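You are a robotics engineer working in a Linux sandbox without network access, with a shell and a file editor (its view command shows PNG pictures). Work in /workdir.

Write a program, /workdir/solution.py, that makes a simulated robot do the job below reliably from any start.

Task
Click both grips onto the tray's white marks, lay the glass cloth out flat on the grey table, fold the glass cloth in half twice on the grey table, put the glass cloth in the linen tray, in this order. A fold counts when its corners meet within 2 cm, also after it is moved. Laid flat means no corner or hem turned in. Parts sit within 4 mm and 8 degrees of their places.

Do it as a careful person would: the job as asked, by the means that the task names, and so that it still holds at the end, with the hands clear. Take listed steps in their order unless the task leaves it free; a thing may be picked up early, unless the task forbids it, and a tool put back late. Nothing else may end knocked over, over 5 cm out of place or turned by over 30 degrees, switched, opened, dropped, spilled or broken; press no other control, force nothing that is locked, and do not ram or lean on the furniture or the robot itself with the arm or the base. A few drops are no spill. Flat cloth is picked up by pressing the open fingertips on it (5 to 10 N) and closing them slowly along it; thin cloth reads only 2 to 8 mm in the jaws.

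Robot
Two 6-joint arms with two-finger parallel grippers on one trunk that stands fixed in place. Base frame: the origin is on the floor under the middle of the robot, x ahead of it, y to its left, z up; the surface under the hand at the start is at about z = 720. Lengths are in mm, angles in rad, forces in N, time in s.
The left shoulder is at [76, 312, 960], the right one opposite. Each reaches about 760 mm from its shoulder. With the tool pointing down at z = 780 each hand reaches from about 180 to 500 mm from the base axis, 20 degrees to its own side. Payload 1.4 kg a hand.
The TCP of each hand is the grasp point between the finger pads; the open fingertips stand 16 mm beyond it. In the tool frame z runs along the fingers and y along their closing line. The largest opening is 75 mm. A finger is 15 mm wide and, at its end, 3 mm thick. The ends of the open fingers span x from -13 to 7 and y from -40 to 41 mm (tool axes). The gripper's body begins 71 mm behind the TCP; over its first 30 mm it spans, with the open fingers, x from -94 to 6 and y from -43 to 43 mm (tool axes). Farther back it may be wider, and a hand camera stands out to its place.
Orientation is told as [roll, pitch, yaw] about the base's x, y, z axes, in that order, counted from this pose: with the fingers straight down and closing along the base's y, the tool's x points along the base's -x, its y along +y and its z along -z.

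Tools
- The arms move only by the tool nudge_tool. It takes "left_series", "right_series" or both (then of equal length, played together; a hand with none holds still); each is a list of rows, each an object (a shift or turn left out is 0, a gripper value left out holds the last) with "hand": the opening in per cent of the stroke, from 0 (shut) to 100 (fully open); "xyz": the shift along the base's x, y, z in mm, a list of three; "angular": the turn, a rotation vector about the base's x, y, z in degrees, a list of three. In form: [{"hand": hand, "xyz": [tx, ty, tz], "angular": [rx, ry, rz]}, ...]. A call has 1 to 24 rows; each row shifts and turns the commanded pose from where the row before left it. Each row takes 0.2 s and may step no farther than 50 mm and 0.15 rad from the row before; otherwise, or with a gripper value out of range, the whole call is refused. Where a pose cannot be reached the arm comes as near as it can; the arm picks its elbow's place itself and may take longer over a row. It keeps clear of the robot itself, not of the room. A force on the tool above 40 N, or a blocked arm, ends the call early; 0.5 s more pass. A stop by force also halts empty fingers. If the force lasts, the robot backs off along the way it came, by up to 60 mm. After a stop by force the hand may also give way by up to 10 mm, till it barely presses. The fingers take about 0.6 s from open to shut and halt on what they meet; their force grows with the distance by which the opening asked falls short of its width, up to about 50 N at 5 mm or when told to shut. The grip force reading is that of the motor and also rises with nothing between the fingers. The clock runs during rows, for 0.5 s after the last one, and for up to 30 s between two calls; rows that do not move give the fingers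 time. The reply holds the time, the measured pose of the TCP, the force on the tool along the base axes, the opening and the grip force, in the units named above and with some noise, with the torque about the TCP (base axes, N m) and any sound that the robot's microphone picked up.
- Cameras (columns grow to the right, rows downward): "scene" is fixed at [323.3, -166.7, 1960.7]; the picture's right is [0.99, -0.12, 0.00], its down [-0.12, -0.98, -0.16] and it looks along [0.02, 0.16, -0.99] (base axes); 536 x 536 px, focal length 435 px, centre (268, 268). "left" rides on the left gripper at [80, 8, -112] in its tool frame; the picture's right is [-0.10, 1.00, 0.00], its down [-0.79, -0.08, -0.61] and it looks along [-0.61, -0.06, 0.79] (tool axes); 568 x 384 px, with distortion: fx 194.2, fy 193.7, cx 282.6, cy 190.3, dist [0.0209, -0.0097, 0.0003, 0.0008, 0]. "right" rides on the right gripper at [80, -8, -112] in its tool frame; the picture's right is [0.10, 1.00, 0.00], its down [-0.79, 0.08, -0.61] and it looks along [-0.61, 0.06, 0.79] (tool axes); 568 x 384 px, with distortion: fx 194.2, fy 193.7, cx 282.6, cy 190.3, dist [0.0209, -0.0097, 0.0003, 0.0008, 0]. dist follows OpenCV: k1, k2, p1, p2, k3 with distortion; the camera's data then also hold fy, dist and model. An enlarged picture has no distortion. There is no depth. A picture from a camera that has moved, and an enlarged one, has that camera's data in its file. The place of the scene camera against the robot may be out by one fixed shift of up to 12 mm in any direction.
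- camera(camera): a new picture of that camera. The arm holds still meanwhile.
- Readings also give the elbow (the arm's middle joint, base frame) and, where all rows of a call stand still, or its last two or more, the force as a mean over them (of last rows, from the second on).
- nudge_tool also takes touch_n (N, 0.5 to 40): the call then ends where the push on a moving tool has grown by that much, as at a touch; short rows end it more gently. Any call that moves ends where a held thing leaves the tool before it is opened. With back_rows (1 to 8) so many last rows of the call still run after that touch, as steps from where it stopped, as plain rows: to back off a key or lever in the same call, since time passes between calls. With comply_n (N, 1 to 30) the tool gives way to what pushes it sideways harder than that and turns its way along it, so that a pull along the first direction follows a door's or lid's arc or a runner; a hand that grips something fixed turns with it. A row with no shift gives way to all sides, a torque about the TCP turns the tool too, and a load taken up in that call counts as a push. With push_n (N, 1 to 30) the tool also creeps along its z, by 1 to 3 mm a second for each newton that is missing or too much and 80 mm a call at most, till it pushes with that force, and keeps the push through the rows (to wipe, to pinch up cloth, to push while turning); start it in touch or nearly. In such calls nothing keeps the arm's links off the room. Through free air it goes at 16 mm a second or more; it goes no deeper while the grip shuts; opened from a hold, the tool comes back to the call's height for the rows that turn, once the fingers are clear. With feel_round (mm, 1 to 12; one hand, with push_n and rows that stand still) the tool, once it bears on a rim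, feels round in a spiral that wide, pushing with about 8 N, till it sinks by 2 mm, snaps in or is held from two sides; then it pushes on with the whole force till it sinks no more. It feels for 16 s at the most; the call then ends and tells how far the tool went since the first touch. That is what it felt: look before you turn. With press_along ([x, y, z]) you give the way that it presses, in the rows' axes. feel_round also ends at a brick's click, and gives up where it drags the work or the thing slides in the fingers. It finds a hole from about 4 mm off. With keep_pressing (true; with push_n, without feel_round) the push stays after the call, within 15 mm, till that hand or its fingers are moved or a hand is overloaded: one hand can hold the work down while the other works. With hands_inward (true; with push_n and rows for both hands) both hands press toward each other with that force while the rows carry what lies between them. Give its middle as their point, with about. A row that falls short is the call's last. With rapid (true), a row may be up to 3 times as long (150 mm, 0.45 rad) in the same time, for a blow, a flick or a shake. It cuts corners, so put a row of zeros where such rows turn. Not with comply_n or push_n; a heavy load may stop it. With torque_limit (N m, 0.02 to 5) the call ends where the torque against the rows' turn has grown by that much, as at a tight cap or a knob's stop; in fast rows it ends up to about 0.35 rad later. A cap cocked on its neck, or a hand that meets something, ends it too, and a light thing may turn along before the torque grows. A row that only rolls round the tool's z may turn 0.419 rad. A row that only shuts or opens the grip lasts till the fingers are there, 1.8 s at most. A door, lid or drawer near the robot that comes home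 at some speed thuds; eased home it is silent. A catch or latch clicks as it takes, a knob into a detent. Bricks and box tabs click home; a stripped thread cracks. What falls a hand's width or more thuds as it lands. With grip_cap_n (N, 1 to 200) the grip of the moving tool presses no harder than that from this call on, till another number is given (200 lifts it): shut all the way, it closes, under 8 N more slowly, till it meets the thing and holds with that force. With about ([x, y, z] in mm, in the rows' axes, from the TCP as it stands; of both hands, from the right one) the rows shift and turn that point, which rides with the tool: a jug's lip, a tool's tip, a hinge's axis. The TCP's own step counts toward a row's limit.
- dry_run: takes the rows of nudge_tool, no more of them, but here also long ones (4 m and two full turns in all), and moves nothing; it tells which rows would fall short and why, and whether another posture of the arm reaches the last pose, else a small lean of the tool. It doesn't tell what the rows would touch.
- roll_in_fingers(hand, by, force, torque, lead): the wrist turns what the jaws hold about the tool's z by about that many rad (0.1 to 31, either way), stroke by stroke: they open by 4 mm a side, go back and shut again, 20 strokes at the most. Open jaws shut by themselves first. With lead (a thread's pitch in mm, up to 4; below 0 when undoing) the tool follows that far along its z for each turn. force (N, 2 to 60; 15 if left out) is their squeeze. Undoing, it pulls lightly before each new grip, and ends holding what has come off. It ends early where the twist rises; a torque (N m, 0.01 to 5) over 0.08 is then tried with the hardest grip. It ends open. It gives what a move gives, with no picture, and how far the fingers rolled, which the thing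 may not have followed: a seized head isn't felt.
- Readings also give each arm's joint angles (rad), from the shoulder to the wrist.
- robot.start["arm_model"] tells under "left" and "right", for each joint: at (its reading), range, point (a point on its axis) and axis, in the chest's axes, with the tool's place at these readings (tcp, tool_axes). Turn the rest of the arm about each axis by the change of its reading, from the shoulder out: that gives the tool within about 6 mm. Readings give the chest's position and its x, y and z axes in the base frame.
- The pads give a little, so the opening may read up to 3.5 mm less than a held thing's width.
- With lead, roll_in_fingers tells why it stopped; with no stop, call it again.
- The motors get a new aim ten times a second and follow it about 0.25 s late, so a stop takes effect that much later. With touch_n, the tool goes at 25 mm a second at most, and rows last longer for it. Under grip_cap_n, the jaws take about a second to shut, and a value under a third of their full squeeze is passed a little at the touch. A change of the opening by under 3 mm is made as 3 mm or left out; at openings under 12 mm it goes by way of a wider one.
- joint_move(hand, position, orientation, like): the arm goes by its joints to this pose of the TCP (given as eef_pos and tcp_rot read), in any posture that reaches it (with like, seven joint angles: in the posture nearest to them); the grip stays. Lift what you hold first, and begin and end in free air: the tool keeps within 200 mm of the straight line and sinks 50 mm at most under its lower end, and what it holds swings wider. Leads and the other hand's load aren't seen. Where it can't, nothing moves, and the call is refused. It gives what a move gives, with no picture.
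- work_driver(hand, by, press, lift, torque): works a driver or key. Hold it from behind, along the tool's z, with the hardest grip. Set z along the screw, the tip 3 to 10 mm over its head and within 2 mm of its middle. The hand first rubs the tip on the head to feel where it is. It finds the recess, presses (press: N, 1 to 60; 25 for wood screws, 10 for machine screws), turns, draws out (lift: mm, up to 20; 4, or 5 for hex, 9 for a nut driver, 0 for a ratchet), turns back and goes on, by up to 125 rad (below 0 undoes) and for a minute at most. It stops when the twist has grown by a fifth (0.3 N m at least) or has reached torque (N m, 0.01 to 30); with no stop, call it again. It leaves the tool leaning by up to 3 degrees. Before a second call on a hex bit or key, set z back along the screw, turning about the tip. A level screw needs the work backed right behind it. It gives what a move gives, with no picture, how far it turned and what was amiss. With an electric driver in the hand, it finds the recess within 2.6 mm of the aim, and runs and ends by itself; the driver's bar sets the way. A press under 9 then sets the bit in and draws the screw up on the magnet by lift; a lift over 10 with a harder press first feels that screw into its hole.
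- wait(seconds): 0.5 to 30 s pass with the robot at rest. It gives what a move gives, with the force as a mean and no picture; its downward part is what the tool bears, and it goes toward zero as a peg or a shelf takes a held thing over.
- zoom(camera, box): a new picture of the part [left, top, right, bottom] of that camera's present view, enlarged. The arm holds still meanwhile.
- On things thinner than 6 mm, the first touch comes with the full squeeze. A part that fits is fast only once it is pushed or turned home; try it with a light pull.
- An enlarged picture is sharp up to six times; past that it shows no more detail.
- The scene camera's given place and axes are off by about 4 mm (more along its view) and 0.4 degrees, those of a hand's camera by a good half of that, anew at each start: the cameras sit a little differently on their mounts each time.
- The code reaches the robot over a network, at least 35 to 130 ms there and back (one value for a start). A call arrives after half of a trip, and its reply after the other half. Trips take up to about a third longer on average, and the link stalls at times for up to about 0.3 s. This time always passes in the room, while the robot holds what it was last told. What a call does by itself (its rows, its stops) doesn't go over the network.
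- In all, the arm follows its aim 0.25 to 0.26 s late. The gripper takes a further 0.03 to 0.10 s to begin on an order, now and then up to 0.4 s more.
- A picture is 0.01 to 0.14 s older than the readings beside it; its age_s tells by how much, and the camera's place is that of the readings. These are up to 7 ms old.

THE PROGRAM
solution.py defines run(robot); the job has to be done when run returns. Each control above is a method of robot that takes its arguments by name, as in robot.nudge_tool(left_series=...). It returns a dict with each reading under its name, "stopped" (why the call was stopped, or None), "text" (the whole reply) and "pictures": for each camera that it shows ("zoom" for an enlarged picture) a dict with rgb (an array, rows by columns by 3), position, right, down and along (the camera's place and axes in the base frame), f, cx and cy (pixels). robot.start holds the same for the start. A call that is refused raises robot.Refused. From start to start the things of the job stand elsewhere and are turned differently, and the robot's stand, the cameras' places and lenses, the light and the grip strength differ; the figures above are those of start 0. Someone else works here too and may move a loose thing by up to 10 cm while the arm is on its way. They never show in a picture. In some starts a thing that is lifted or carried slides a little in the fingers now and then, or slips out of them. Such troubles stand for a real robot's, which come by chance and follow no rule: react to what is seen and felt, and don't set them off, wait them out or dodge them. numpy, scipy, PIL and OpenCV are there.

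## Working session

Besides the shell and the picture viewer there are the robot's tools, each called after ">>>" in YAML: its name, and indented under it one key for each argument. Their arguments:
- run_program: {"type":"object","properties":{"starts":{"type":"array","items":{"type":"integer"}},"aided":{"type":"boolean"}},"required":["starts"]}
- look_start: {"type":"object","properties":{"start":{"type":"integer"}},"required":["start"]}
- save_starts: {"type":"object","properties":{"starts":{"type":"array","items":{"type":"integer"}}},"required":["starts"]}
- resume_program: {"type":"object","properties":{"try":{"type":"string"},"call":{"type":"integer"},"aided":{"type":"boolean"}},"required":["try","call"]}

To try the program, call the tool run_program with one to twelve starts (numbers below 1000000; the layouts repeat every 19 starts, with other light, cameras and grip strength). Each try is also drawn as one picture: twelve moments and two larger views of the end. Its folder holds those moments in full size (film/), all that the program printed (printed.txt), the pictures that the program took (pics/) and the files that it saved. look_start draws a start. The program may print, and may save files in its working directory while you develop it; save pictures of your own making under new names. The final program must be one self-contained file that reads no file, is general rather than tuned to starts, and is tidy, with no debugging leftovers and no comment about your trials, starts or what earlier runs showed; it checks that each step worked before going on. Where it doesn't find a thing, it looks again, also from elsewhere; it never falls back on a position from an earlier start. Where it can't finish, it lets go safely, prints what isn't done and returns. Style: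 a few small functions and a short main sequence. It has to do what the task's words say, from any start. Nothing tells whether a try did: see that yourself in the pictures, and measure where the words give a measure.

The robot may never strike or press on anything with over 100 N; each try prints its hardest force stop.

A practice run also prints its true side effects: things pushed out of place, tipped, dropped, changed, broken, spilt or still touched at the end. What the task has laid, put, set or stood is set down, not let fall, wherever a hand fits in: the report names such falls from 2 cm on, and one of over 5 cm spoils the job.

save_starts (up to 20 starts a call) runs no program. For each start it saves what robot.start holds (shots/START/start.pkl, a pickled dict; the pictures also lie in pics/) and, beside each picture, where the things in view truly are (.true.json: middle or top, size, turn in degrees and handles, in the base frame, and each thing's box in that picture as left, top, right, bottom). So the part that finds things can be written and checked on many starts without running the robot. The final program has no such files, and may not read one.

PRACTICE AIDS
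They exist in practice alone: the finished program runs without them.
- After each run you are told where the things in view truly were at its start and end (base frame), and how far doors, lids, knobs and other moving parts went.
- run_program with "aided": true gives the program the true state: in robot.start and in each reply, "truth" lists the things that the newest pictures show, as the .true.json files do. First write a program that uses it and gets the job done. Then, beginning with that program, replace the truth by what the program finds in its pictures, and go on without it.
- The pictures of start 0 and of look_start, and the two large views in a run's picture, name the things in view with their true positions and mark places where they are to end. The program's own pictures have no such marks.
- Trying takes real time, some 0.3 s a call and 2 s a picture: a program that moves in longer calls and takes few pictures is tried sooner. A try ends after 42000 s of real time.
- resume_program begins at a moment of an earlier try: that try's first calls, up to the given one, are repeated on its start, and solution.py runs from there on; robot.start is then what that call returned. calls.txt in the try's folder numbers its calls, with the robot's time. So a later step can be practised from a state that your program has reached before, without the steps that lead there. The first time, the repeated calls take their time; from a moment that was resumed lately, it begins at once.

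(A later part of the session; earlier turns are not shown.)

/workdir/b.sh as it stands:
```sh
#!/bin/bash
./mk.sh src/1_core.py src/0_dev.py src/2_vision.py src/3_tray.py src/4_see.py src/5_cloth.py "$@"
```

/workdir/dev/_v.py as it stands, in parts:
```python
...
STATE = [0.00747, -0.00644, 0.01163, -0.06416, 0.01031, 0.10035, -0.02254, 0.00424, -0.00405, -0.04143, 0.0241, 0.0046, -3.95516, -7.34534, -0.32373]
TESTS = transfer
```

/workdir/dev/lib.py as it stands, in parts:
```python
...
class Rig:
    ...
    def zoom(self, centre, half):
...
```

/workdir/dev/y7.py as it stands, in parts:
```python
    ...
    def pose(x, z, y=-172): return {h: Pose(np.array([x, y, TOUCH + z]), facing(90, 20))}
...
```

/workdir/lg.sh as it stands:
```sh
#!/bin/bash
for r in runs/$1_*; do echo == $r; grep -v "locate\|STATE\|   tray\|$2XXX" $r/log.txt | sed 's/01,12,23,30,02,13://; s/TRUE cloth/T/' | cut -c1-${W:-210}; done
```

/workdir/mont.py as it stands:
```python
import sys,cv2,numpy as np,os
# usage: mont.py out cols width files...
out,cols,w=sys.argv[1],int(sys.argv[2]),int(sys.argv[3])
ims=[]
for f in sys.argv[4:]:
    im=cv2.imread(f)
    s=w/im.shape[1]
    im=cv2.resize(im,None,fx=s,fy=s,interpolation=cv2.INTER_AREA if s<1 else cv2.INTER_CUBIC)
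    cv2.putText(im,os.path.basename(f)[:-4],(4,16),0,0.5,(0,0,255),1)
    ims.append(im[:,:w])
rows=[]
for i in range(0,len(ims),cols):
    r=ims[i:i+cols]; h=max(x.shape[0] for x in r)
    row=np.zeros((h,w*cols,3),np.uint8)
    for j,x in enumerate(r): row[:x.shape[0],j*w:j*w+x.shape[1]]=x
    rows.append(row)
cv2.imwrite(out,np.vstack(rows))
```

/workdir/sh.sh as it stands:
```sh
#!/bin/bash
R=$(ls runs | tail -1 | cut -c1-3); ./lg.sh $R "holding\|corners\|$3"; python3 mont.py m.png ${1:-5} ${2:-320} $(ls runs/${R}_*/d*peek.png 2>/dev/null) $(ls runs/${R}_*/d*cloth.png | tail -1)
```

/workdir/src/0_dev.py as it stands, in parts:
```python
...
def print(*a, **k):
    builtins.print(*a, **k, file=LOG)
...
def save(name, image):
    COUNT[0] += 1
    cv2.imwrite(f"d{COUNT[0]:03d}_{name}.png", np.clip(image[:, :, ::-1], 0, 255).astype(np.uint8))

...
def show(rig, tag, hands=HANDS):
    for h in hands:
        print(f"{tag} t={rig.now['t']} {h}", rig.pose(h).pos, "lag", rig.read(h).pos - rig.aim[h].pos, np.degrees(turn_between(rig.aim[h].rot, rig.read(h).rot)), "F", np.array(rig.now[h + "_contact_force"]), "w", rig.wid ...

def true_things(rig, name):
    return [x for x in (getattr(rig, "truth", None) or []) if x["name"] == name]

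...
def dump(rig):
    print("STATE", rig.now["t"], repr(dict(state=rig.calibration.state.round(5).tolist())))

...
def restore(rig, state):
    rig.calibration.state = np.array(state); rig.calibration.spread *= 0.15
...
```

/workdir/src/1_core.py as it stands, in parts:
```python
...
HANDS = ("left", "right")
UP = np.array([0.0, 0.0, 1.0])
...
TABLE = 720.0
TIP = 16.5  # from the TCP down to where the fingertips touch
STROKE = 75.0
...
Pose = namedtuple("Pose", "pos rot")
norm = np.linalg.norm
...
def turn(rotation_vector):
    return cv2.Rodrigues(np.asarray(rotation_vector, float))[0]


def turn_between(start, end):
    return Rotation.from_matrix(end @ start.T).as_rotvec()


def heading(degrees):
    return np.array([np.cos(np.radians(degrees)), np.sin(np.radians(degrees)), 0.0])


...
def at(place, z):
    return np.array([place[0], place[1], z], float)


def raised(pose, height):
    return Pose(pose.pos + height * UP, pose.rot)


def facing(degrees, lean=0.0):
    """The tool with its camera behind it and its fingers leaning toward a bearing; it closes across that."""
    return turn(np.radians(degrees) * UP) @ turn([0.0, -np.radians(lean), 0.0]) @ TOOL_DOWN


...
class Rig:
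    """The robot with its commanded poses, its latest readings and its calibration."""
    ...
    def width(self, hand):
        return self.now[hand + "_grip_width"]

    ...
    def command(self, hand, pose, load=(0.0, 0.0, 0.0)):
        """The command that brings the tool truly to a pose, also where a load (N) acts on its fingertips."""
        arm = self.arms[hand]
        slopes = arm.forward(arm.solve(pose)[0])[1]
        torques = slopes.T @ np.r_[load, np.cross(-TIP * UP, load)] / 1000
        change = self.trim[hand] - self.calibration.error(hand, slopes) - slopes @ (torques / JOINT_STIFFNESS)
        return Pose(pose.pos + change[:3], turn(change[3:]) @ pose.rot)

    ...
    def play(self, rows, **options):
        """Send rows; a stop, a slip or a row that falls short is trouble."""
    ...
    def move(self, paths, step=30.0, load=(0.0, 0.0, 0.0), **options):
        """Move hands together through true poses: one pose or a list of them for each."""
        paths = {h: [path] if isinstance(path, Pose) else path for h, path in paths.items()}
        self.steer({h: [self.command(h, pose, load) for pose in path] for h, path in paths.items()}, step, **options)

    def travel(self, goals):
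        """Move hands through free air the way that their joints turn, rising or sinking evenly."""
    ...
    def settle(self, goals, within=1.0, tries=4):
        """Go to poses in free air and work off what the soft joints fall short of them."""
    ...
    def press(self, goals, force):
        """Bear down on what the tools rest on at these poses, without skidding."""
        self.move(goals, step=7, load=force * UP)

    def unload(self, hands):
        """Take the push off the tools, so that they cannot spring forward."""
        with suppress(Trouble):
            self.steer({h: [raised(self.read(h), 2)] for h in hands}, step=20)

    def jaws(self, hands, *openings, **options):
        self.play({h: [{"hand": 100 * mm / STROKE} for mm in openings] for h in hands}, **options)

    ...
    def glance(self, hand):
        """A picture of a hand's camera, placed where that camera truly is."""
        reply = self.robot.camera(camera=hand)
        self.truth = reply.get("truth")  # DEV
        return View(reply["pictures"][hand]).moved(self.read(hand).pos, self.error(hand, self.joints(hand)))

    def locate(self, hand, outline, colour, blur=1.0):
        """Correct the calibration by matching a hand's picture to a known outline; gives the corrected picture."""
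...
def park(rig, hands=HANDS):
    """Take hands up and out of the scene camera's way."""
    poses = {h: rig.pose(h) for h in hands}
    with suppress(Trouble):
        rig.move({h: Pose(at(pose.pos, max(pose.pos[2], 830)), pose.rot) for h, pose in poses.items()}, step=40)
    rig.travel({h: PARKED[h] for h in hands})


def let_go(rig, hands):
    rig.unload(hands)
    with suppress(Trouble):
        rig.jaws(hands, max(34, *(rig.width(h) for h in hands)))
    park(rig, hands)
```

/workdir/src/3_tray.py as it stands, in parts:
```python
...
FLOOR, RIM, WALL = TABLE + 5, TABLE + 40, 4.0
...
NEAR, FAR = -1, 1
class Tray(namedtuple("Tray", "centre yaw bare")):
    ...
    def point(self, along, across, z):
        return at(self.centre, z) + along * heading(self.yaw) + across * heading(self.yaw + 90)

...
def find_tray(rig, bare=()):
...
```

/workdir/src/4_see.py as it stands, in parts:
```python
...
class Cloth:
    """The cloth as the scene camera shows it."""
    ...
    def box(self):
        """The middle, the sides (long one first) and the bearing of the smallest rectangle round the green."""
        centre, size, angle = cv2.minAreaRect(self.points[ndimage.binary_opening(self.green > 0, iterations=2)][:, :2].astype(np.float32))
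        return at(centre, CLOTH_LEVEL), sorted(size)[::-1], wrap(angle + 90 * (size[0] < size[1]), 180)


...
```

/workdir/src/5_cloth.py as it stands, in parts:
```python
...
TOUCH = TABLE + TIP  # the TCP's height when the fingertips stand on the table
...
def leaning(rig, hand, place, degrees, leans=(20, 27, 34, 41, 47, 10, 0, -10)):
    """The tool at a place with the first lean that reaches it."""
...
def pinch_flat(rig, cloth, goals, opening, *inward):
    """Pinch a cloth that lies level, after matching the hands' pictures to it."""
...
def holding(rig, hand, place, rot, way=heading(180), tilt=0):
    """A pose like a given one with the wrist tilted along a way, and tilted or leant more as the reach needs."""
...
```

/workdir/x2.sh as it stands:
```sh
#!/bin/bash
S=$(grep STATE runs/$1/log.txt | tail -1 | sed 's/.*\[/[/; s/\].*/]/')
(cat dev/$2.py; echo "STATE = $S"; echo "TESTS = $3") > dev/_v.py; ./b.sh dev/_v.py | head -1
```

View /workdir/m.png

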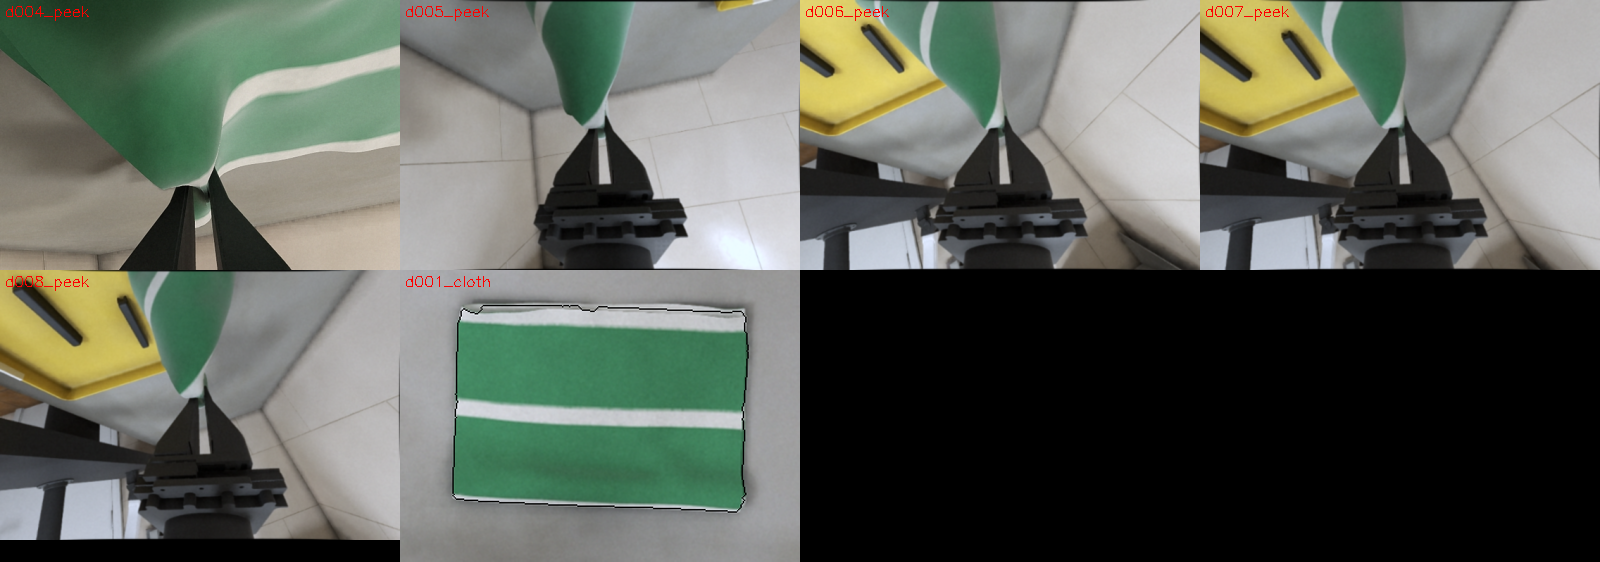

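```bash
cd /workdir && cat > dev/y9.py <<'E'

def look(rig, tag, hand="left", box=None):
    v = rig.glance(hand); c = np.array(true_things(rig, "glass cloth")[0]["own_corners"])
    save("peek", rig.robot.zoom(camera=hand, box=box)["pictures"]["zoom"]["rgb"] if box else v.image)
    print("  ", tag, rig.pose(hand).pos.round(), c[1].astype(int), (c - c[1]).round().astype(int)[[2, 3, 0]].tolist(), "max", round(max(norm(a - b) for a in c for b in c)), "w", rig.width(hand))
    return v

def swivel(rig, cloth, target, degrees, force=5):
    h = "right"
    centre, size, line = cloth.box(); line %= 180
    print("   box", centre, size, line)
    start, end = Pose(at(centre, TOUCH + 6), facing(line)), Pose(at(target, TOUCH + 6), facing(degrees))
    rig.jaws([h], 72)
    rig.travel({h: raised(start, 70)})
    rig.locate(h, cloth.outline, greenness)
    rig.settle({h: raised(start, 9)}, within=1.5)
    rig.press({h: start}, force); show(rig, "pressed", [h])
    rig.move({h: [Pose(start.pos + s * (end.pos - start.pos), facing(line + s * (degrees - line))) for s in (.25, .5, .75, 1)]}, step=12, load=force * UP)
    show(rig, "turned", [h]); look(rig, "turned", h)
    rig.unload([h])
    rig.move({h: raised(rig.pose(h), 40)}, step=15)
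    park(rig, [h])

def transfer(rig, tray, opening=54, inner=47, along=65, roll=6, flip=0):
    cloth = Cloth(rig); h = "left"; dump(rig)
    centre, size, line = cloth.box()
    print("   box", centre, size, line)
    way = heading(line)
    place = centre - (size[0] / 2 - inner + opening / 2) * way + (82 - along + 5) * heading(line - 90)
    goal = leaning(rig, h, at(place, TOUCH + 3), line - 90, (0, 10, 20))
    goal = Pose(goal.pos, turn(np.radians(roll) * heading(line - 90)) @ goal.rot)
    rig.travel({"right": Pose(np.array([340.0, -335.0, 1020.0]), facing(0, 28))})
    pinch_flat(rig, cloth, {h: goal}, opening); look(rig, "pinched", box=[170, 60, 400, 230])
    rig.move({h: [holding(rig, h, goal.pos + 100 * UP + 30 * way, goal.rot), holding(rig, h, goal.pos + 275 * UP + 120 * way, goal.rot)]}, step=20); look(rig, "hang")
    def over(x, height, tilt):
        return holding(rig, h, tray.point(x, -15, FLOOR + TIP + height), facing(tray.yaw - 90), heading(tray.yaw + 180), tilt)
    rig.move({h: [over(60, 275, 0), over(150, 265, 20)]}, step=20); look(rig, "over")
    rig.move({h: over(145, 215, 20)}, step=15); look(rig, "touch")
    rig.move({h: over(105, 185, 15)}, step=15); look(rig, "in")
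    rig.move({h: [over(-60, 30, 5), over(-92, 12, 5)]}, step=15); look(rig, "down"); dump(rig)
    rows = {h: [{"hand": 100 * w / STROKE, "xyz": (-6 * heading(tray.yaw)).tolist()} for w in (18, 32, 46)] + [{}]}
    rig.aim[h] = Pose(rig.aim[h].pos - 18 * heading(tray.yaw), rig.aim[h].rot)
    rig.play(rows); look(rig, "open", box=[170, 60, 400, 230])
    rig.move({h: over(-110, 80, 5)}, step=15); look(rig, "up")
    park(rig); save("peek", rig.look(tray.centre, 200).image)

def both(rig):
    park(rig)
    tray = find_tray(rig, (NEAR, FAR))
    swivel(rig, Cloth(rig), (440, -67), 0)
    transfer(rig, tray)

def run(robot):
    rig = Rig(robot)
    restore(rig, STATE)
    try:
        TESTS(rig)
    except (Trouble, IndexError, TypeError) as t:
        builtins.print("FAILED", repr(t))
        let_go(rig, HANDS)
    dump(rig)
E
./x2.sh 052_start17 y9 both
```

```text
built
```

>>> resume_program:
  try: "056_start17"
  call: 205
  aided: true

```text
start 17: the program ran to its end; ended at 396 s after 54 calls; force stops 0; side effects: none; picture: runs/060_start17/film.png
truly, at the start (base frame, mm): linen tray middle [397.0, 372.0, 740.0], turned -91.0 degrees; tray grip middle [348.0, 393.0, 736.0], turned -91.0 degrees; tray grip middle [447.0, 351.0, 736.0], turned -91.0 degrees; glass cloth middle [439.0, -168.0, 738.0], its own corners [[384.0, -54.0, 721.0], [526.0, -78.0, 721.0], [432.0, -200.0, 743.0], [275.0, -260.0, 722.0]], 30% lying open; grey table top [547.0, 39.0, 720.0], turned -90.0 degrees; linen tray top [397.0, 372.0, 725.0], turned -1.0 degrees
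truly, at the end (base frame, mm): linen tray middle [397.0, 372.0, 740.0], turned -91.0 degrees; tray grip middle [320.0, 395.0, 732.0], turned -100.0 degrees; glass cloth middle [431.0, 380.0, 739.0], its own corners [[290.0, 305.0, 736.0], [500.0, 357.0, 726.0], [297.0, 322.0, 726.0], [294.0, 295.0, 735.0]], 24% lying open; grey table top [547.0, 39.0, 720.0], turned -90.0 degrees; linen tray top [397.0, 372.0, 725.0], turned -1.0 degrees
```

```bash
cd /workdir && ./sh.sh 4 400 "holding"
```

```text
== runs/060_start17
   T [[469, -179, 732], [454, -174, 721], [454, -183, 723], [475, -178, 735]] 0.26 742.0  [19.3  9.2 24.7  6.8 17.9 25.6] {}
   box [395.2 -67.3 722. ] [252.3627471923828, 152.5268096923828] 87.87014770507812
pressed t=338.5 right [391.2 -68.2 735.5] lag [ 4.4  1.  12.8] [ 0.2 -1.1  0. ] F [-3.7 -2.9  5.4] w 72.2
turned t=343.8 right [434.6 -66.4 734.8] lag [-0.2  5.1 14.7] [ 1.1 -0.2  1. ] F [0.5 0.9 3.2] w 72.2
   turned [435. -66. 735.] [ 313 -139  721] [[-9, 0, 2], [-1, -20, 14], [-4, -14, 11]] max 25 w 72.2
   T [[309, -153, 732], [313, -139, 721], [304, -140, 723], [312, -159, 735]] 0.26 741.0  [18.2  9.3 23.9  7.3 16.6 24.4] {}
   box [431.7 -63.7 722. ] [250.69508361816406, 152.1476287841797] 4.658254146575928
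   pinch left off [-0.3 -0.1  2.7] [-2.6  1.4 -6.7] tilt [6.1 5.5] F 10.8 w 8.3
   widths [7.4]
   pinched [328. -92. 759.] [ 299 -141  723] [[2, 14, 26], [9, -13, 46], [7, -6, 46]] max 49 w 7.4
   hang [ 445.  -83. 1012.] [439 -89 812] [[-22, -25, 203], [-21, -48, 230], [-25, -38, 229]] max 236 w 7.2
   over [ 558.  345. 1004.] [545 349 812] [[-18, -32, 186], [-23, -59, 203], [-23, -50, 204]] max 213 w 7.1
   touch [556. 345. 950.] [542 337 756] [[-16, -20, 188], [-21, -47, 205], [-20, -38, 206]] max 211 w 7.1
   in [519. 345. 922.] [500 352 726] [[-10, -34, 189], [-15, -60, 207], [-14, -52, 207]] max 216 w 7.2
   down [331. 352. 753.] [500 357 726] [[-193, -35, 20], [-191, -61, 38], [-194, -52, 38]] max 204 w 7.1
   open [307. 351. 751.] [500 357 726] [[-203, -35, 0], [-206, -63, 9], [-210, -54, 12]] max 217 w 45.6
   up [302. 352. 818.] [500 357 726] [[-203, -35, 0], [-206, -62, 9], [-210, -52, 10]] max 217 w 45.6
```

View /workdir/m.png

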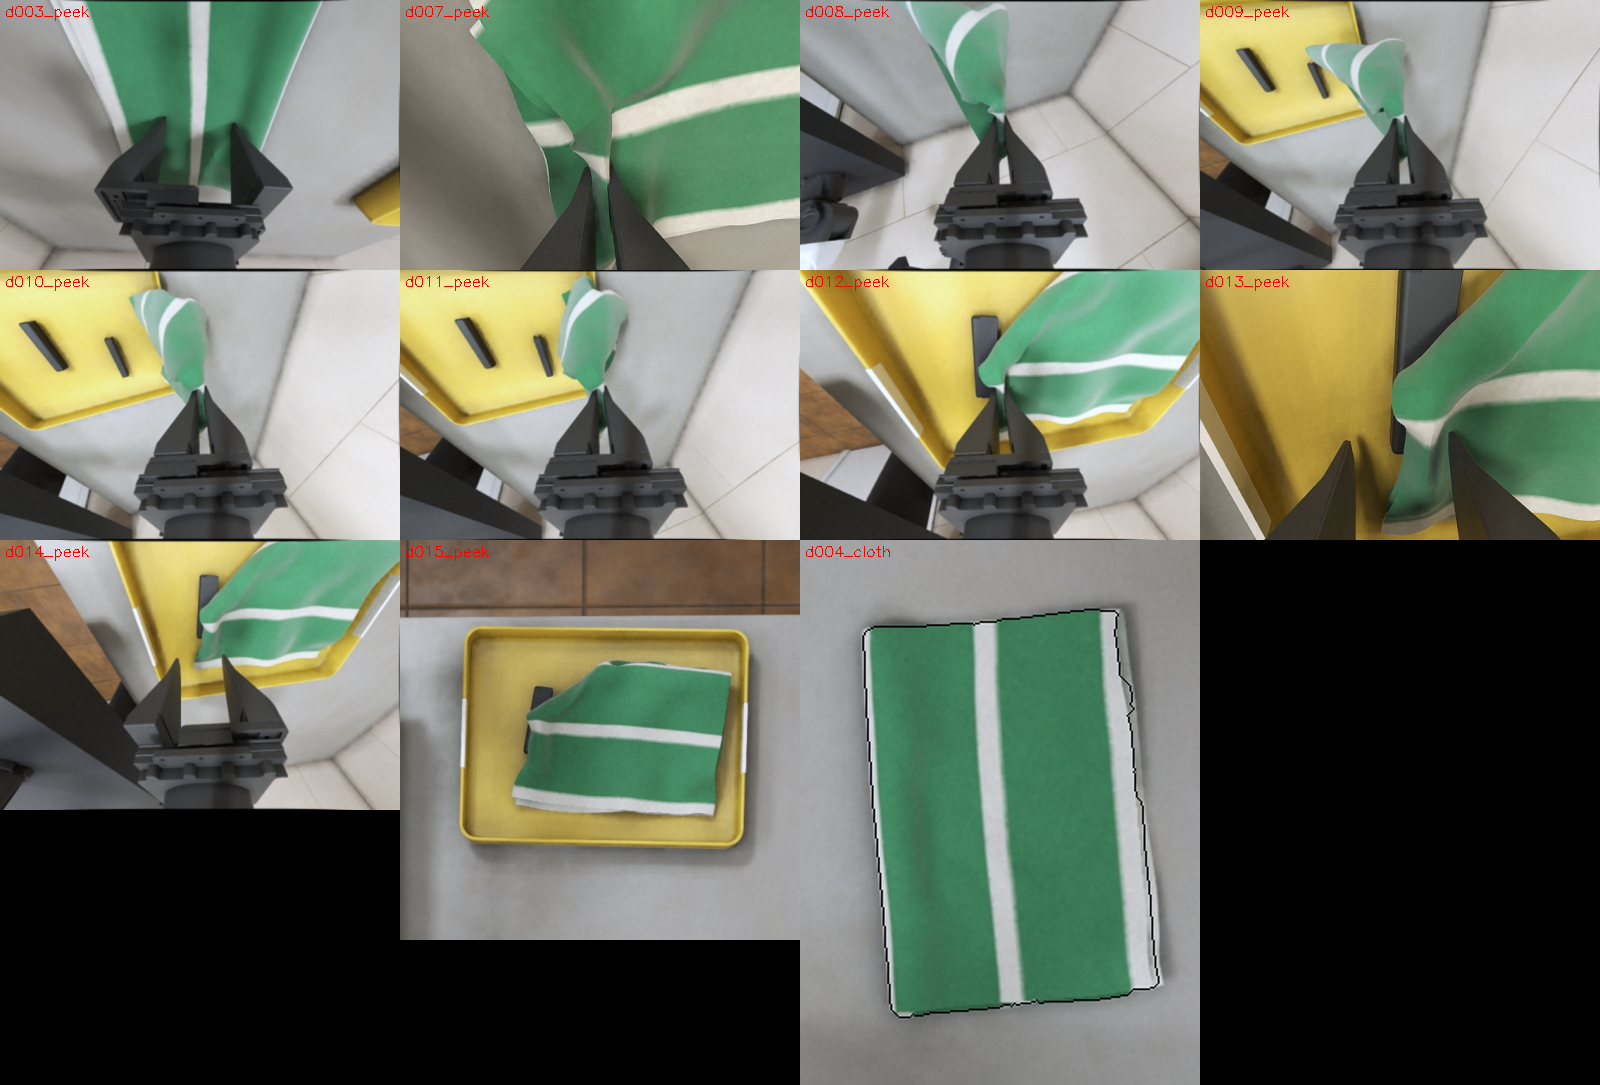

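```bash
cd /workdir; grep -n "" runs/060_start17/calls.txt | sed -n '222,238p' | cut -c1-110; grep STATE runs/060_start17/log.txt | cut -c1-200
```

```text
222:222 345.9 s nudge_tool
223:223 346.9 s nudge_tool
224:224 349.8 s nudge_tool
225:225 349.9 s zoom
226:226 350.0 s zoom
227:227 353.2 s nudge_tool
228:228 354.1 s nudge_tool
229:229 358.4 s nudge_tool
230:230 358.5 s camera
231:231 359.9 s nudge_tool
232:232 360.0 s camera
233:233 361.2 s nudge_tool
234:234 362.0 s nudge_tool
235:235 363.0 s nudge_tool
236:236 364.9 s nudge_tool
237:237 368.4 s nudge_tool
238:238 370.1 s nudge_tool
STATE 349.8 {'state': [0.00747, -0.00644, 0.01163, -0.06416, 0.01031, 0.10035, -0.02221, 0.00661, -0.00143, -0.04276, 0.01891, 0.00219, -4.0812, -7.22379, -0.40538]}
STATE 388.2 {'state': [0.00885, 0.00369, 0.02144, -0.06451, 0.00101, 0.07771, -0.02124, 0.00595, -0.00196, -0.04063, 0.0158, 0.00301, -3.04841, -9.16079, -0.6266]}
STATE 396.2 {'state': [0.00885, 0.00369, 0.02144, -0.06451, 0.00101, 0.07771, -0.02124, 0.00595, -0.00196, -0.04063, 0.0158, 0.00301, -3.04841, -9.16079, -0.6266]}
```

```bash
cd /workdir && cat > dev/z1.py <<'E'

def look(rig, tag, hand="left", box=None):
    v = rig.glance(hand); c = np.array(true_things(rig, "glass cloth")[0]["own_corners"])
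    save("peek", rig.robot.zoom(camera=hand, box=box)["pictures"]["zoom"]["rgb"] if box else v.image)
    print("  ", tag, rig.pose(hand).pos.round(1), "roll", np.degrees(rig.pose(hand).rot[2, 1]).round(1), c[1].astype(int), (c - c[1]).round().astype(int)[[2, 3, 0]].tolist(), "max", round(max(norm(a - b) for a in c for b in c)), "w", rig.width(hand), "F", rig.now[hand + "_contact_force"][2])
    return v

BOX = [190, 80, 380, 220]
def transfer(rig, opening=54, inner=47, along=65, thick=7.0, most=20, flip=0):
    tray = find_tray(rig, (NEAR, FAR))
    cloth = Cloth(rig); h = "left"
    centre, size, line = cloth.box()
    print("   box", centre, size, line)
    way = heading(line)
    place = centre - (size[0] / 2 - inner + opening / 2) * way + (82 - along + 5) * heading(line - 90)
    def scoop(width):
        roll = min(np.arcsin(thick / max(width, thick)), np.radians(most))
        rot = turn(roll * heading(line - 90)) @ facing(line - 90)
        return Pose(at(place, TABLE + width / 2 * np.sin(roll)) - TIP * rot[:, 2], rot)
    goal = scoop(opening)
    rig.travel({"right": Pose(np.array([340.0, -335.0, 1020.0]), facing(0, 28))})
    rig.jaws([h], opening)
    rig.travel({h: raised(goal, 120)}); rig.locate(h, cloth.outline, greenness)
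    rig.move({h: raised(goal, 50)}); rig.locate(h, cloth.outline, greenness)
    rig.settle({h: raised(goal, 10)}, within=1.1)
    rig.move({h: raised(goal, 1)}, step=8)
    rig.press({h: goal}, 10); look(rig, "pressed", box=BOX)
    for widths in ((48, 42), (36, 30), (24, 18), (12, 0)):
        rows = []
        for w in widths:
            aim = rig.command(h, scoop(w), 10 * UP)
            rows.append({"hand": 100 * w / STROKE, "xyz": (aim.pos - rig.aim[h].pos).tolist(), "angular": np.degrees(turn_between(rig.aim[h].rot, aim.rot)).tolist()})
            rig.aim[h] = aim
        with suppress(Trouble): rig.play({h: rows})
        look(rig, f"{widths}", box=BOX)
    goal = scoop(0)
    rig.move({h: [goal, raised(goal, 25)]}, step=15); look(rig, "lifted", box=BOX)
    up = facing(line - 90)
    rig.move({h: [holding(rig, h, goal.pos + 100 * UP + 30 * way, up, -way, most), holding(rig, h, goal.pos + 275 * UP + 120 * way, up, -way, most)]}, step=20); look(rig, "hang")
    def over(x, height, tilt):
        return holding(rig, h, tray.point(x, -15, FLOOR + TIP + height), facing(tray.yaw - 90), heading(tray.yaw + 180), tilt)
    rig.move({h: [over(60, 275, 20), over(150, 265, 20)]}, step=20); look(rig, "over")
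    rig.move({h: over(145, 215, 20)}, step=15); look(rig, "touch")
    rig.move({h: over(105, 185, 15)}, step=15); look(rig, "in")
    rig.move({h: [over(-60, 30, 5), over(-92, 12, 5)]}, step=15); look(rig, "down"); dump(rig)
    rows = {h: [{"hand": 100 * w / STROKE, "xyz": (-6 * heading(tray.yaw)).tolist()} for w in (18, 32, 46)] + [{}]}
    rig.aim[h] = Pose(rig.aim[h].pos - 18 * heading(tray.yaw), rig.aim[h].rot)
    rig.play(rows); look(rig, "open", box=[170, 60, 400, 230])
    rig.move({h: over(-110, 80, 5)}, step=15); look(rig, "up")
    park(rig); save("peek", rig.look(tray.centre, 200).image)

def run(robot):
    rig = Rig(robot)
    restore(rig, STATE)
    try:
        TESTS(rig)
    except (Trouble, IndexError, TypeError) as t:
        builtins.print("FAILED", repr(t))
        let_go(rig, HANDS)
    dump(rig)
E
./x2.sh 060_start17 z1 transfer
```

```text
built
```

>>> resume_program:
  try: "060_start17"
  call: 224
  aided: true

```text
start 17: the program ran to its end; ended at 401 s after 54 calls; force stops 0; side effects: none; picture: runs/061_start17/film.png
truly, at the start (base frame, mm): linen tray middle [397.0, 372.0, 740.0], turned -91.0 degrees; tray grip middle [348.0, 393.0, 736.0], turned -91.0 degrees; tray grip middle [447.0, 351.0, 736.0], turned -91.0 degrees; glass cloth middle [439.0, -168.0, 738.0], its own corners [[384.0, -54.0, 721.0], [526.0, -78.0, 721.0], [432.0, -200.0, 743.0], [275.0, -260.0, 722.0]], 30% lying open; grey table top [547.0, 39.0, 720.0], turned -90.0 degrees; linen tray top [397.0, 372.0, 725.0], turned -1.0 degrees
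truly, at the end (base frame, mm): linen tray middle [397.0, 372.0, 740.0], turned -91.0 degrees; tray grip middle [346.0, 393.0, 737.0], turned -91.0 degrees; glass cloth middle [456.0, 385.0, 748.0], its own corners [[318.0, 310.0, 729.0], [484.0, 356.0, 733.0], [329.0, 331.0, 726.0], [325.0, 299.0, 729.0]], 23% lying open; grey table top [547.0, 39.0, 720.0], turned -90.0 degrees; linen tray top [397.0, 372.0, 725.0], turned -1.0 degrees
```

```bash
cd /workdir && ./sh.sh 5 320 "holding"
```

```text
== runs/061_start17
   T [[309, -153, 732], [313, -139, 721], [304, -140, 723], [312, -159, 735]] 0.26 741.0  [18.2  9.3 23.9  7.3 16.6 24.4] {}
   box [431.7 -63.7 722. ] [250.69508361816406, 152.1476287841797] 4.658254146575928
   pressed [324.6 -91.1 733.5] roll 6.4 [ 313 -139  721] [[-9, -1, 2], [-1, -20, 14], [-4, -14, 11]] max 24 w 53.8 F 9.6
   (48, 42) [318.7 -91.7 732.9] roll 6.8 [ 312 -139  721] [[-9, -1, 2], [-1, -20, 14], [-3, -14, 11]] max 24 w 41.5 F 10.2
   (36, 30) [313.7 -91.3 733.3] roll 10.3 [ 309 -139  721] [[-9, -1, 2], [-1, -20, 14], [-5, -14, 11]] max 24 w 30.4 F 10.8
   (24, 18) [307.  -92.  732.8] roll 16.0 [ 305 -140  721] [[-9, 0, 2], [-3, -19, 15], [-7, -13, 12]] max 24 w 16.4 F 11.7
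   (12, 0) [315.3 -95.4 737.6] roll 18.4 [ 311 -139  721] [[-1, 4, 1], [-5, -21, 9], [-7, -16, 10]] max 27 w 3.0 F 14.3
   lifted [321.6 -91.5 756.6] roll 19.3 [ 310 -137  723] [[-4, 6, 11], [-2, -18, 15], [-2, -13, 23]] max 26 w 3.0 F -2.3
   hang [ 441.9  -82.3 1008.4] roll 25.7 [448 -78 773] [[-17, -49, 222], [-4, -71, 236], [-7, -65, 249]] max 257 w 3.0 F -5.1
   over [ 560.1  348.7 1006.4] roll 18.8 [554 358 785] [[-12, -44, 207], [18, -64, 215], [14, -60, 228]] max 236 w 2.9 F -6.9
   touch [559.4 347.8 954.2] roll 18.7 [541 368 759] [[5, -55, 176], [31, -75, 188], [28, -71, 202]] max 216 w 2.9 F 1.0
   in [519.9 347.9 923.6] roll 14.2 [497 346 734] [[9, -35, 171], [19, -59, 179], [16, -54, 191]] max 199 w 2.9 F 1.3
   down [342.4 353.6 762.6] roll 8.5 [485 355 734] [[-153, -21, -8], [-155, -60, 8], [-153, -56, 27]] max 166 w 2.9 F 6.1
   open [313.6 355.6 756.1] roll 6.3 [484 356 733] [[-154, -26, -7], [-159, -58, -7], [-167, -46, -7]] max 173 w 45.7 F 0.0
   up [302.6 354.6 822.1] roll 4.6 [484 356 733] [[-155, -25, -7], [-159, -57, -4], [-166, -46, -4]] max 172 w 45.6 F -1.3
```

View /workdir/m.png

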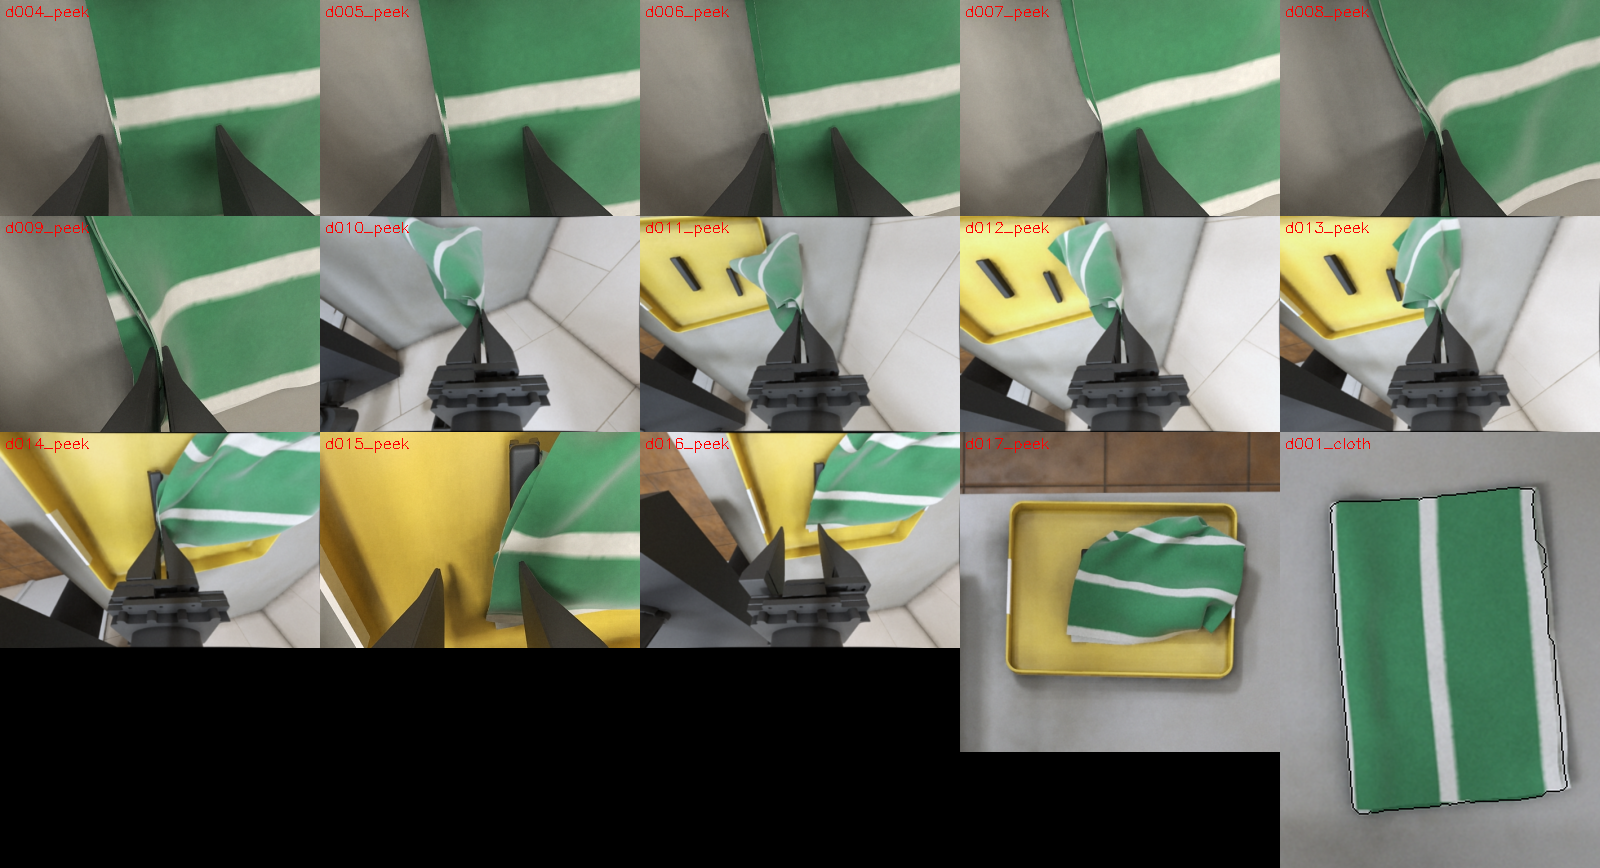

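```bash
cd /workdir; cat > dev/z2.py <<'E'

def look(rig, tag, hand="left", box=None):
    v = rig.glance(hand); c = np.array(true_things(rig, "glass cloth")[0]["own_corners"])
    save("peek", rig.robot.zoom(camera=hand, box=box)["pictures"]["zoom"]["rgb"] if box else v.image)
    print("  ", tag, rig.pose(hand).pos.round(1), "roll", np.degrees(rig.pose(hand).rot[2, 1]).round(1), c[1].astype(int), (c - c[1]).round().astype(int)[[2, 3, 0]].tolist(), "max", round(max(norm(a - b) for a in c for b in c)), "w", rig.width(hand), "F", rig.now[hand + "_contact_force"][2])
    return v

BOX = [170, 70, 400, 225]
def transfer(rig, opening=75, inner=66, along=65, roll=5.0, force=13, drift=0.0):
    cloth = Cloth(rig); h = "left"
    centre, size, line = cloth.box()
    print("   box", centre, size, line)
    way = heading(line)
    place = centre - (size[0] / 2 - inner + opening / 2) * way + (82 - along + 5) * heading(line - 90)
    def scoop(width):
        rot = turn(np.radians(roll) * heading(line - 90)) @ facing(line - 90)
        return Pose(at(place + drift * (opening - width) / 2 * way, TABLE + 2) - TIP * rot[:, 2], rot)
    goal = scoop(opening)
    rig.travel({"right": Pose(np.array([340.0, -335.0, 1020.0]), facing(0, 28))})
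    rig.jaws([h], opening)
    rig.travel({h: raised(goal, 120)}); rig.locate(h, cloth.outline, greenness)
    rig.move({h: raised(goal, 50)}); rig.locate(h, cloth.outline, greenness)
    rig.settle({h: raised(goal, 10)}, within=1.1)
    rig.move({h: raised(goal, 1)}, step=8)
    rig.press({h: goal}, force); look(rig, "pressed", box=BOX)
    for widths in ((68, 61, 54), (47, 40, 33), (26, 19, 12, 0)):
        rows = []
        for w in widths:
            aim = rig.command(h, scoop(w), force * UP)
            rows.append({"hand": 100 * w / STROKE, "xyz": (aim.pos - rig.aim[h].pos).tolist(), "angular": np.degrees(turn_between(rig.aim[h].rot, aim.rot)).tolist()})
            rig.aim[h] = aim
        with suppress(Trouble): rig.play({h: rows})
        look(rig, f"{widths}", box=BOX)
    goal = scoop(0)
    rig.move({h: [goal, raised(goal, 25)]}, step=15); look(rig, "lifted", box=BOX)
    up = facing(line - 90)
    def over(x, height, tilt):
        return holding(rig, h, np.array([x, goal.pos[1], TOUCH + height]), up, -way, tilt)
    rig.move({h: [over(370, 100, 10), over(470, 265, 20)]}, step=20); look(rig, "hang"); dump(rig)
    rig.move({h: over(560, 260, 25)}, step=20)
    rig.move({h: over(550, 215, 20)}, step=15); look(rig, "touch")
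    rig.move({h: over(510, 185, 15)}, step=15)
    rig.move({h: [over(350, 30, 5), over(320, 10, 0)]}, step=15); look(rig, "down", box=BOX); dump(rig)
    rows = {h: [{"hand": 100 * w / STROKE, "xyz": (-7 * way).tolist()} for w in (22, 36, 50, 64)] + [{}]}
    rig.aim[h] = Pose(rig.aim[h].pos - 28 * way, rig.aim[h].rot)
    rig.play(rows); look(rig, "open", box=BOX)
    rig.move({h: over(292, 80, 0)}, step=15); look(rig, "up")
    park(rig); Cloth(rig)

def run(robot):
    rig = Rig(robot)
    restore(rig, STATE)
    try:
        TESTS(rig)
    except (Trouble, IndexError, TypeError) as t:
        builtins.print("FAILED", repr(t))
        let_go(rig, HANDS)
    dump(rig)
E
./x2.sh 060_start17 z2 transfer
```

```text
built
```

>>> resume_program:
  try: "060_start17"
  call: 224
  aided: true

```text
start 17: the program ran to its end; ended at 397 s after 45 calls; force stops 0; side effects: none; picture: runs/062_start17/film.png
truly, at the start (base frame, mm): linen tray middle [397.0, 372.0, 740.0], turned -91.0 degrees; tray grip middle [348.0, 393.0, 736.0], turned -91.0 degrees; tray grip middle [447.0, 351.0, 736.0], turned -91.0 degrees; glass cloth middle [439.0, -168.0, 738.0], its own corners [[384.0, -54.0, 721.0], [526.0, -78.0, 721.0], [432.0, -200.0, 743.0], [275.0, -260.0, 722.0]], 30% lying open; grey table top [547.0, 39.0, 720.0], turned -90.0 degrees; linen tray top [397.0, 372.0, 725.0], turned -1.0 degrees
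truly, at the end (base frame, mm): linen tray middle [397.0, 372.0, 740.0], turned -91.0 degrees; tray grip middle [348.0, 393.0, 736.0], turned -91.0 degrees; tray grip middle [447.0, 351.0, 736.0], turned -91.0 degrees; glass cloth middle [383.0, -81.0, 726.0], its own corners [[258.0, -143.0, 729.0], [263.0, -137.0, 721.0], [258.0, -131.0, 721.0], [259.0, -155.0, 726.0]], 25% lying open; grey table top [547.0, 39.0, 720.0], turned -90.0 degrees; linen tray top [397.0, 372.0, 725.0], turned -1.0 degrees
```

```bash
cd /workdir && ./sh.sh 6 270 "holding"; cp m.png m1.png; ./x2.sh 060_start17 z2 "lambda rig: transfer(rig, inner=92, roll=0, force=10, drift=0)"
```

```text
== runs/062_start17
   T [[309, -153, 732], [313, -139, 721], [304, -140, 723], [312, -159, 735]] 0.26 741.0  [18.2  9.3 23.9  7.3 16.6 24.4] {}
   box [431.8 -63.7 722. ] [250.70022583007812, 152.0637969970703] 4.68589973449707
   pressed [330.8 -90.9 729.6] roll 3.1 [ 313 -139  721] [[-9, -1, 2], [-1, -20, 14], [-4, -14, 11]] max 24 w 74.4 F 14.7
   (68, 61, 54) [330.7 -90.9 729.1] roll 3.3 [ 304 -139  721] [[-8, 1, 1], [-2, -20, 12], [-5, -13, 11]] max 24 w 54.2 F 13.8
   (47, 40, 33) [334.8 -90.3 729. ] roll 4.6 [ 305 -133  722] [[-1, -1, 2], [-4, -22, 14], [-3, -15, 19]] max 26 w 32.9 F 12.7
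   (26, 19, 12, 0) [335.9 -91.2 729.6] roll 5.0 [ 332 -135  725] [[-1, 3, 2], [-13, -16, 9], [-14, -13, 14]] max 24 w 9.7 F 13.6
   lifted [334.1 -90.1 756.9] roll 4.9 [ 334 -133  750] [[-3, 6, 2], [-17, -15, 7], [-20, -12, 14]] max 28 w 8.3 F -0.9
   hang [465.2 -92.2 992.5] roll 25.1 [ 458 -139 1003] [[-1, 7, 0], [-16, -9, 7], [-20, -4, 11]] max 25 w 7.6 F 2.7
   touch [547.2 -92.7 946.4] roll 25.5 [ 538 -138  968] [[0, 7, -1], [-17, -6, 8], [-20, -1, 11]] max 25 w 7.4 F -4.2
   down [320.7 -92.1 744.4] roll 0.5 [ 317 -138  737] [[-2, 8, 3], [-15, -10, 14], [-17, -7, 19]] max 27 w 5.3 F 0.6
   open [291.  -92.8 739.9] roll -0.4 [ 263 -137  721] [[-5, 6, 0], [-4, -18, 5], [-5, -6, 8]] max 25 w 64.6 F -0.8
   up [290.  -89.9 810. ] roll -0.5 [ 263 -137  721] [[-5, 6, 0], [-4, -18, 5], [-5, -6, 8]] max 25 w 64.6 F -1.1
   T [[258, -143, 729], [263, -137, 721], [258, -131, 721], [259, -155, 726]] 0.25 743.0  [11.2  7.8 24.5 12.4 14.4 19.1] {}
built
```

>>> resume_program:
  try: "060_start17"
  call: 224
  aided: true

```text
start 17: the program ran to its end; ended at 365 s after 10 calls; force stops 0; side effects: none; picture: runs/063_start17/film.png
truly, at the start (base frame, mm): linen tray middle [397.0, 372.0, 740.0], turned -91.0 degrees; tray grip middle [348.0, 393.0, 736.0], turned -91.0 degrees; tray grip middle [447.0, 351.0, 736.0], turned -91.0 degrees; glass cloth middle [439.0, -168.0, 738.0], its own corners [[384.0, -54.0, 721.0], [526.0, -78.0, 721.0], [432.0, -200.0, 743.0], [275.0, -260.0, 722.0]], 30% lying open; grey table top [547.0, 39.0, 720.0], turned -90.0 degrees; linen tray top [397.0, 372.0, 725.0], turned -1.0 degrees
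truly, at the end (base frame, mm): linen tray middle [397.0, 372.0, 740.0], turned -91.0 degrees; tray grip middle [348.0, 393.0, 736.0], turned -91.0 degrees; tray grip middle [447.0, 351.0, 736.0], turned -91.0 degrees; glass cloth middle [418.0, -59.0, 724.0], its own corners [[309.0, -153.0, 732.0], [313.0, -139.0, 721.0], [304.0, -140.0, 723.0], [312.0, -159.0, 735.0]], 26% lying open; grey table top [547.0, 39.0, 720.0], turned -90.0 degrees; linen tray top [397.0, 372.0, 725.0], turned -1.0 degrees
FAILED Trouble('a place is out of reach')
```

```bash
cd /workdir && ./sh.sh 6 270 "holding"; python3 -c "
import cv2,numpy as np
a,b=cv2.imread('m1.png'),cv2.imread('m.png'); cv2.imwrite('m.png',np.vstack([a,b]))"
```

```text
== runs/063_start17
   T [[309, -153, 732], [313, -139, 721], [304, -140, 723], [312, -159, 735]] 0.26 741.0  [18.2  9.3 23.9  7.3 16.6 24.4] {}
   box [431.8 -63.7 722. ] [250.70022583007812, 152.0637969970703] 4.68589973449707
   note: 358.8 ['left hand out of reach, approached as far as the arm can: row 18 (row 18: joint 4 at its end (1 is at the shoulder); short by 34.0 mm and 0.07 rad)']
```

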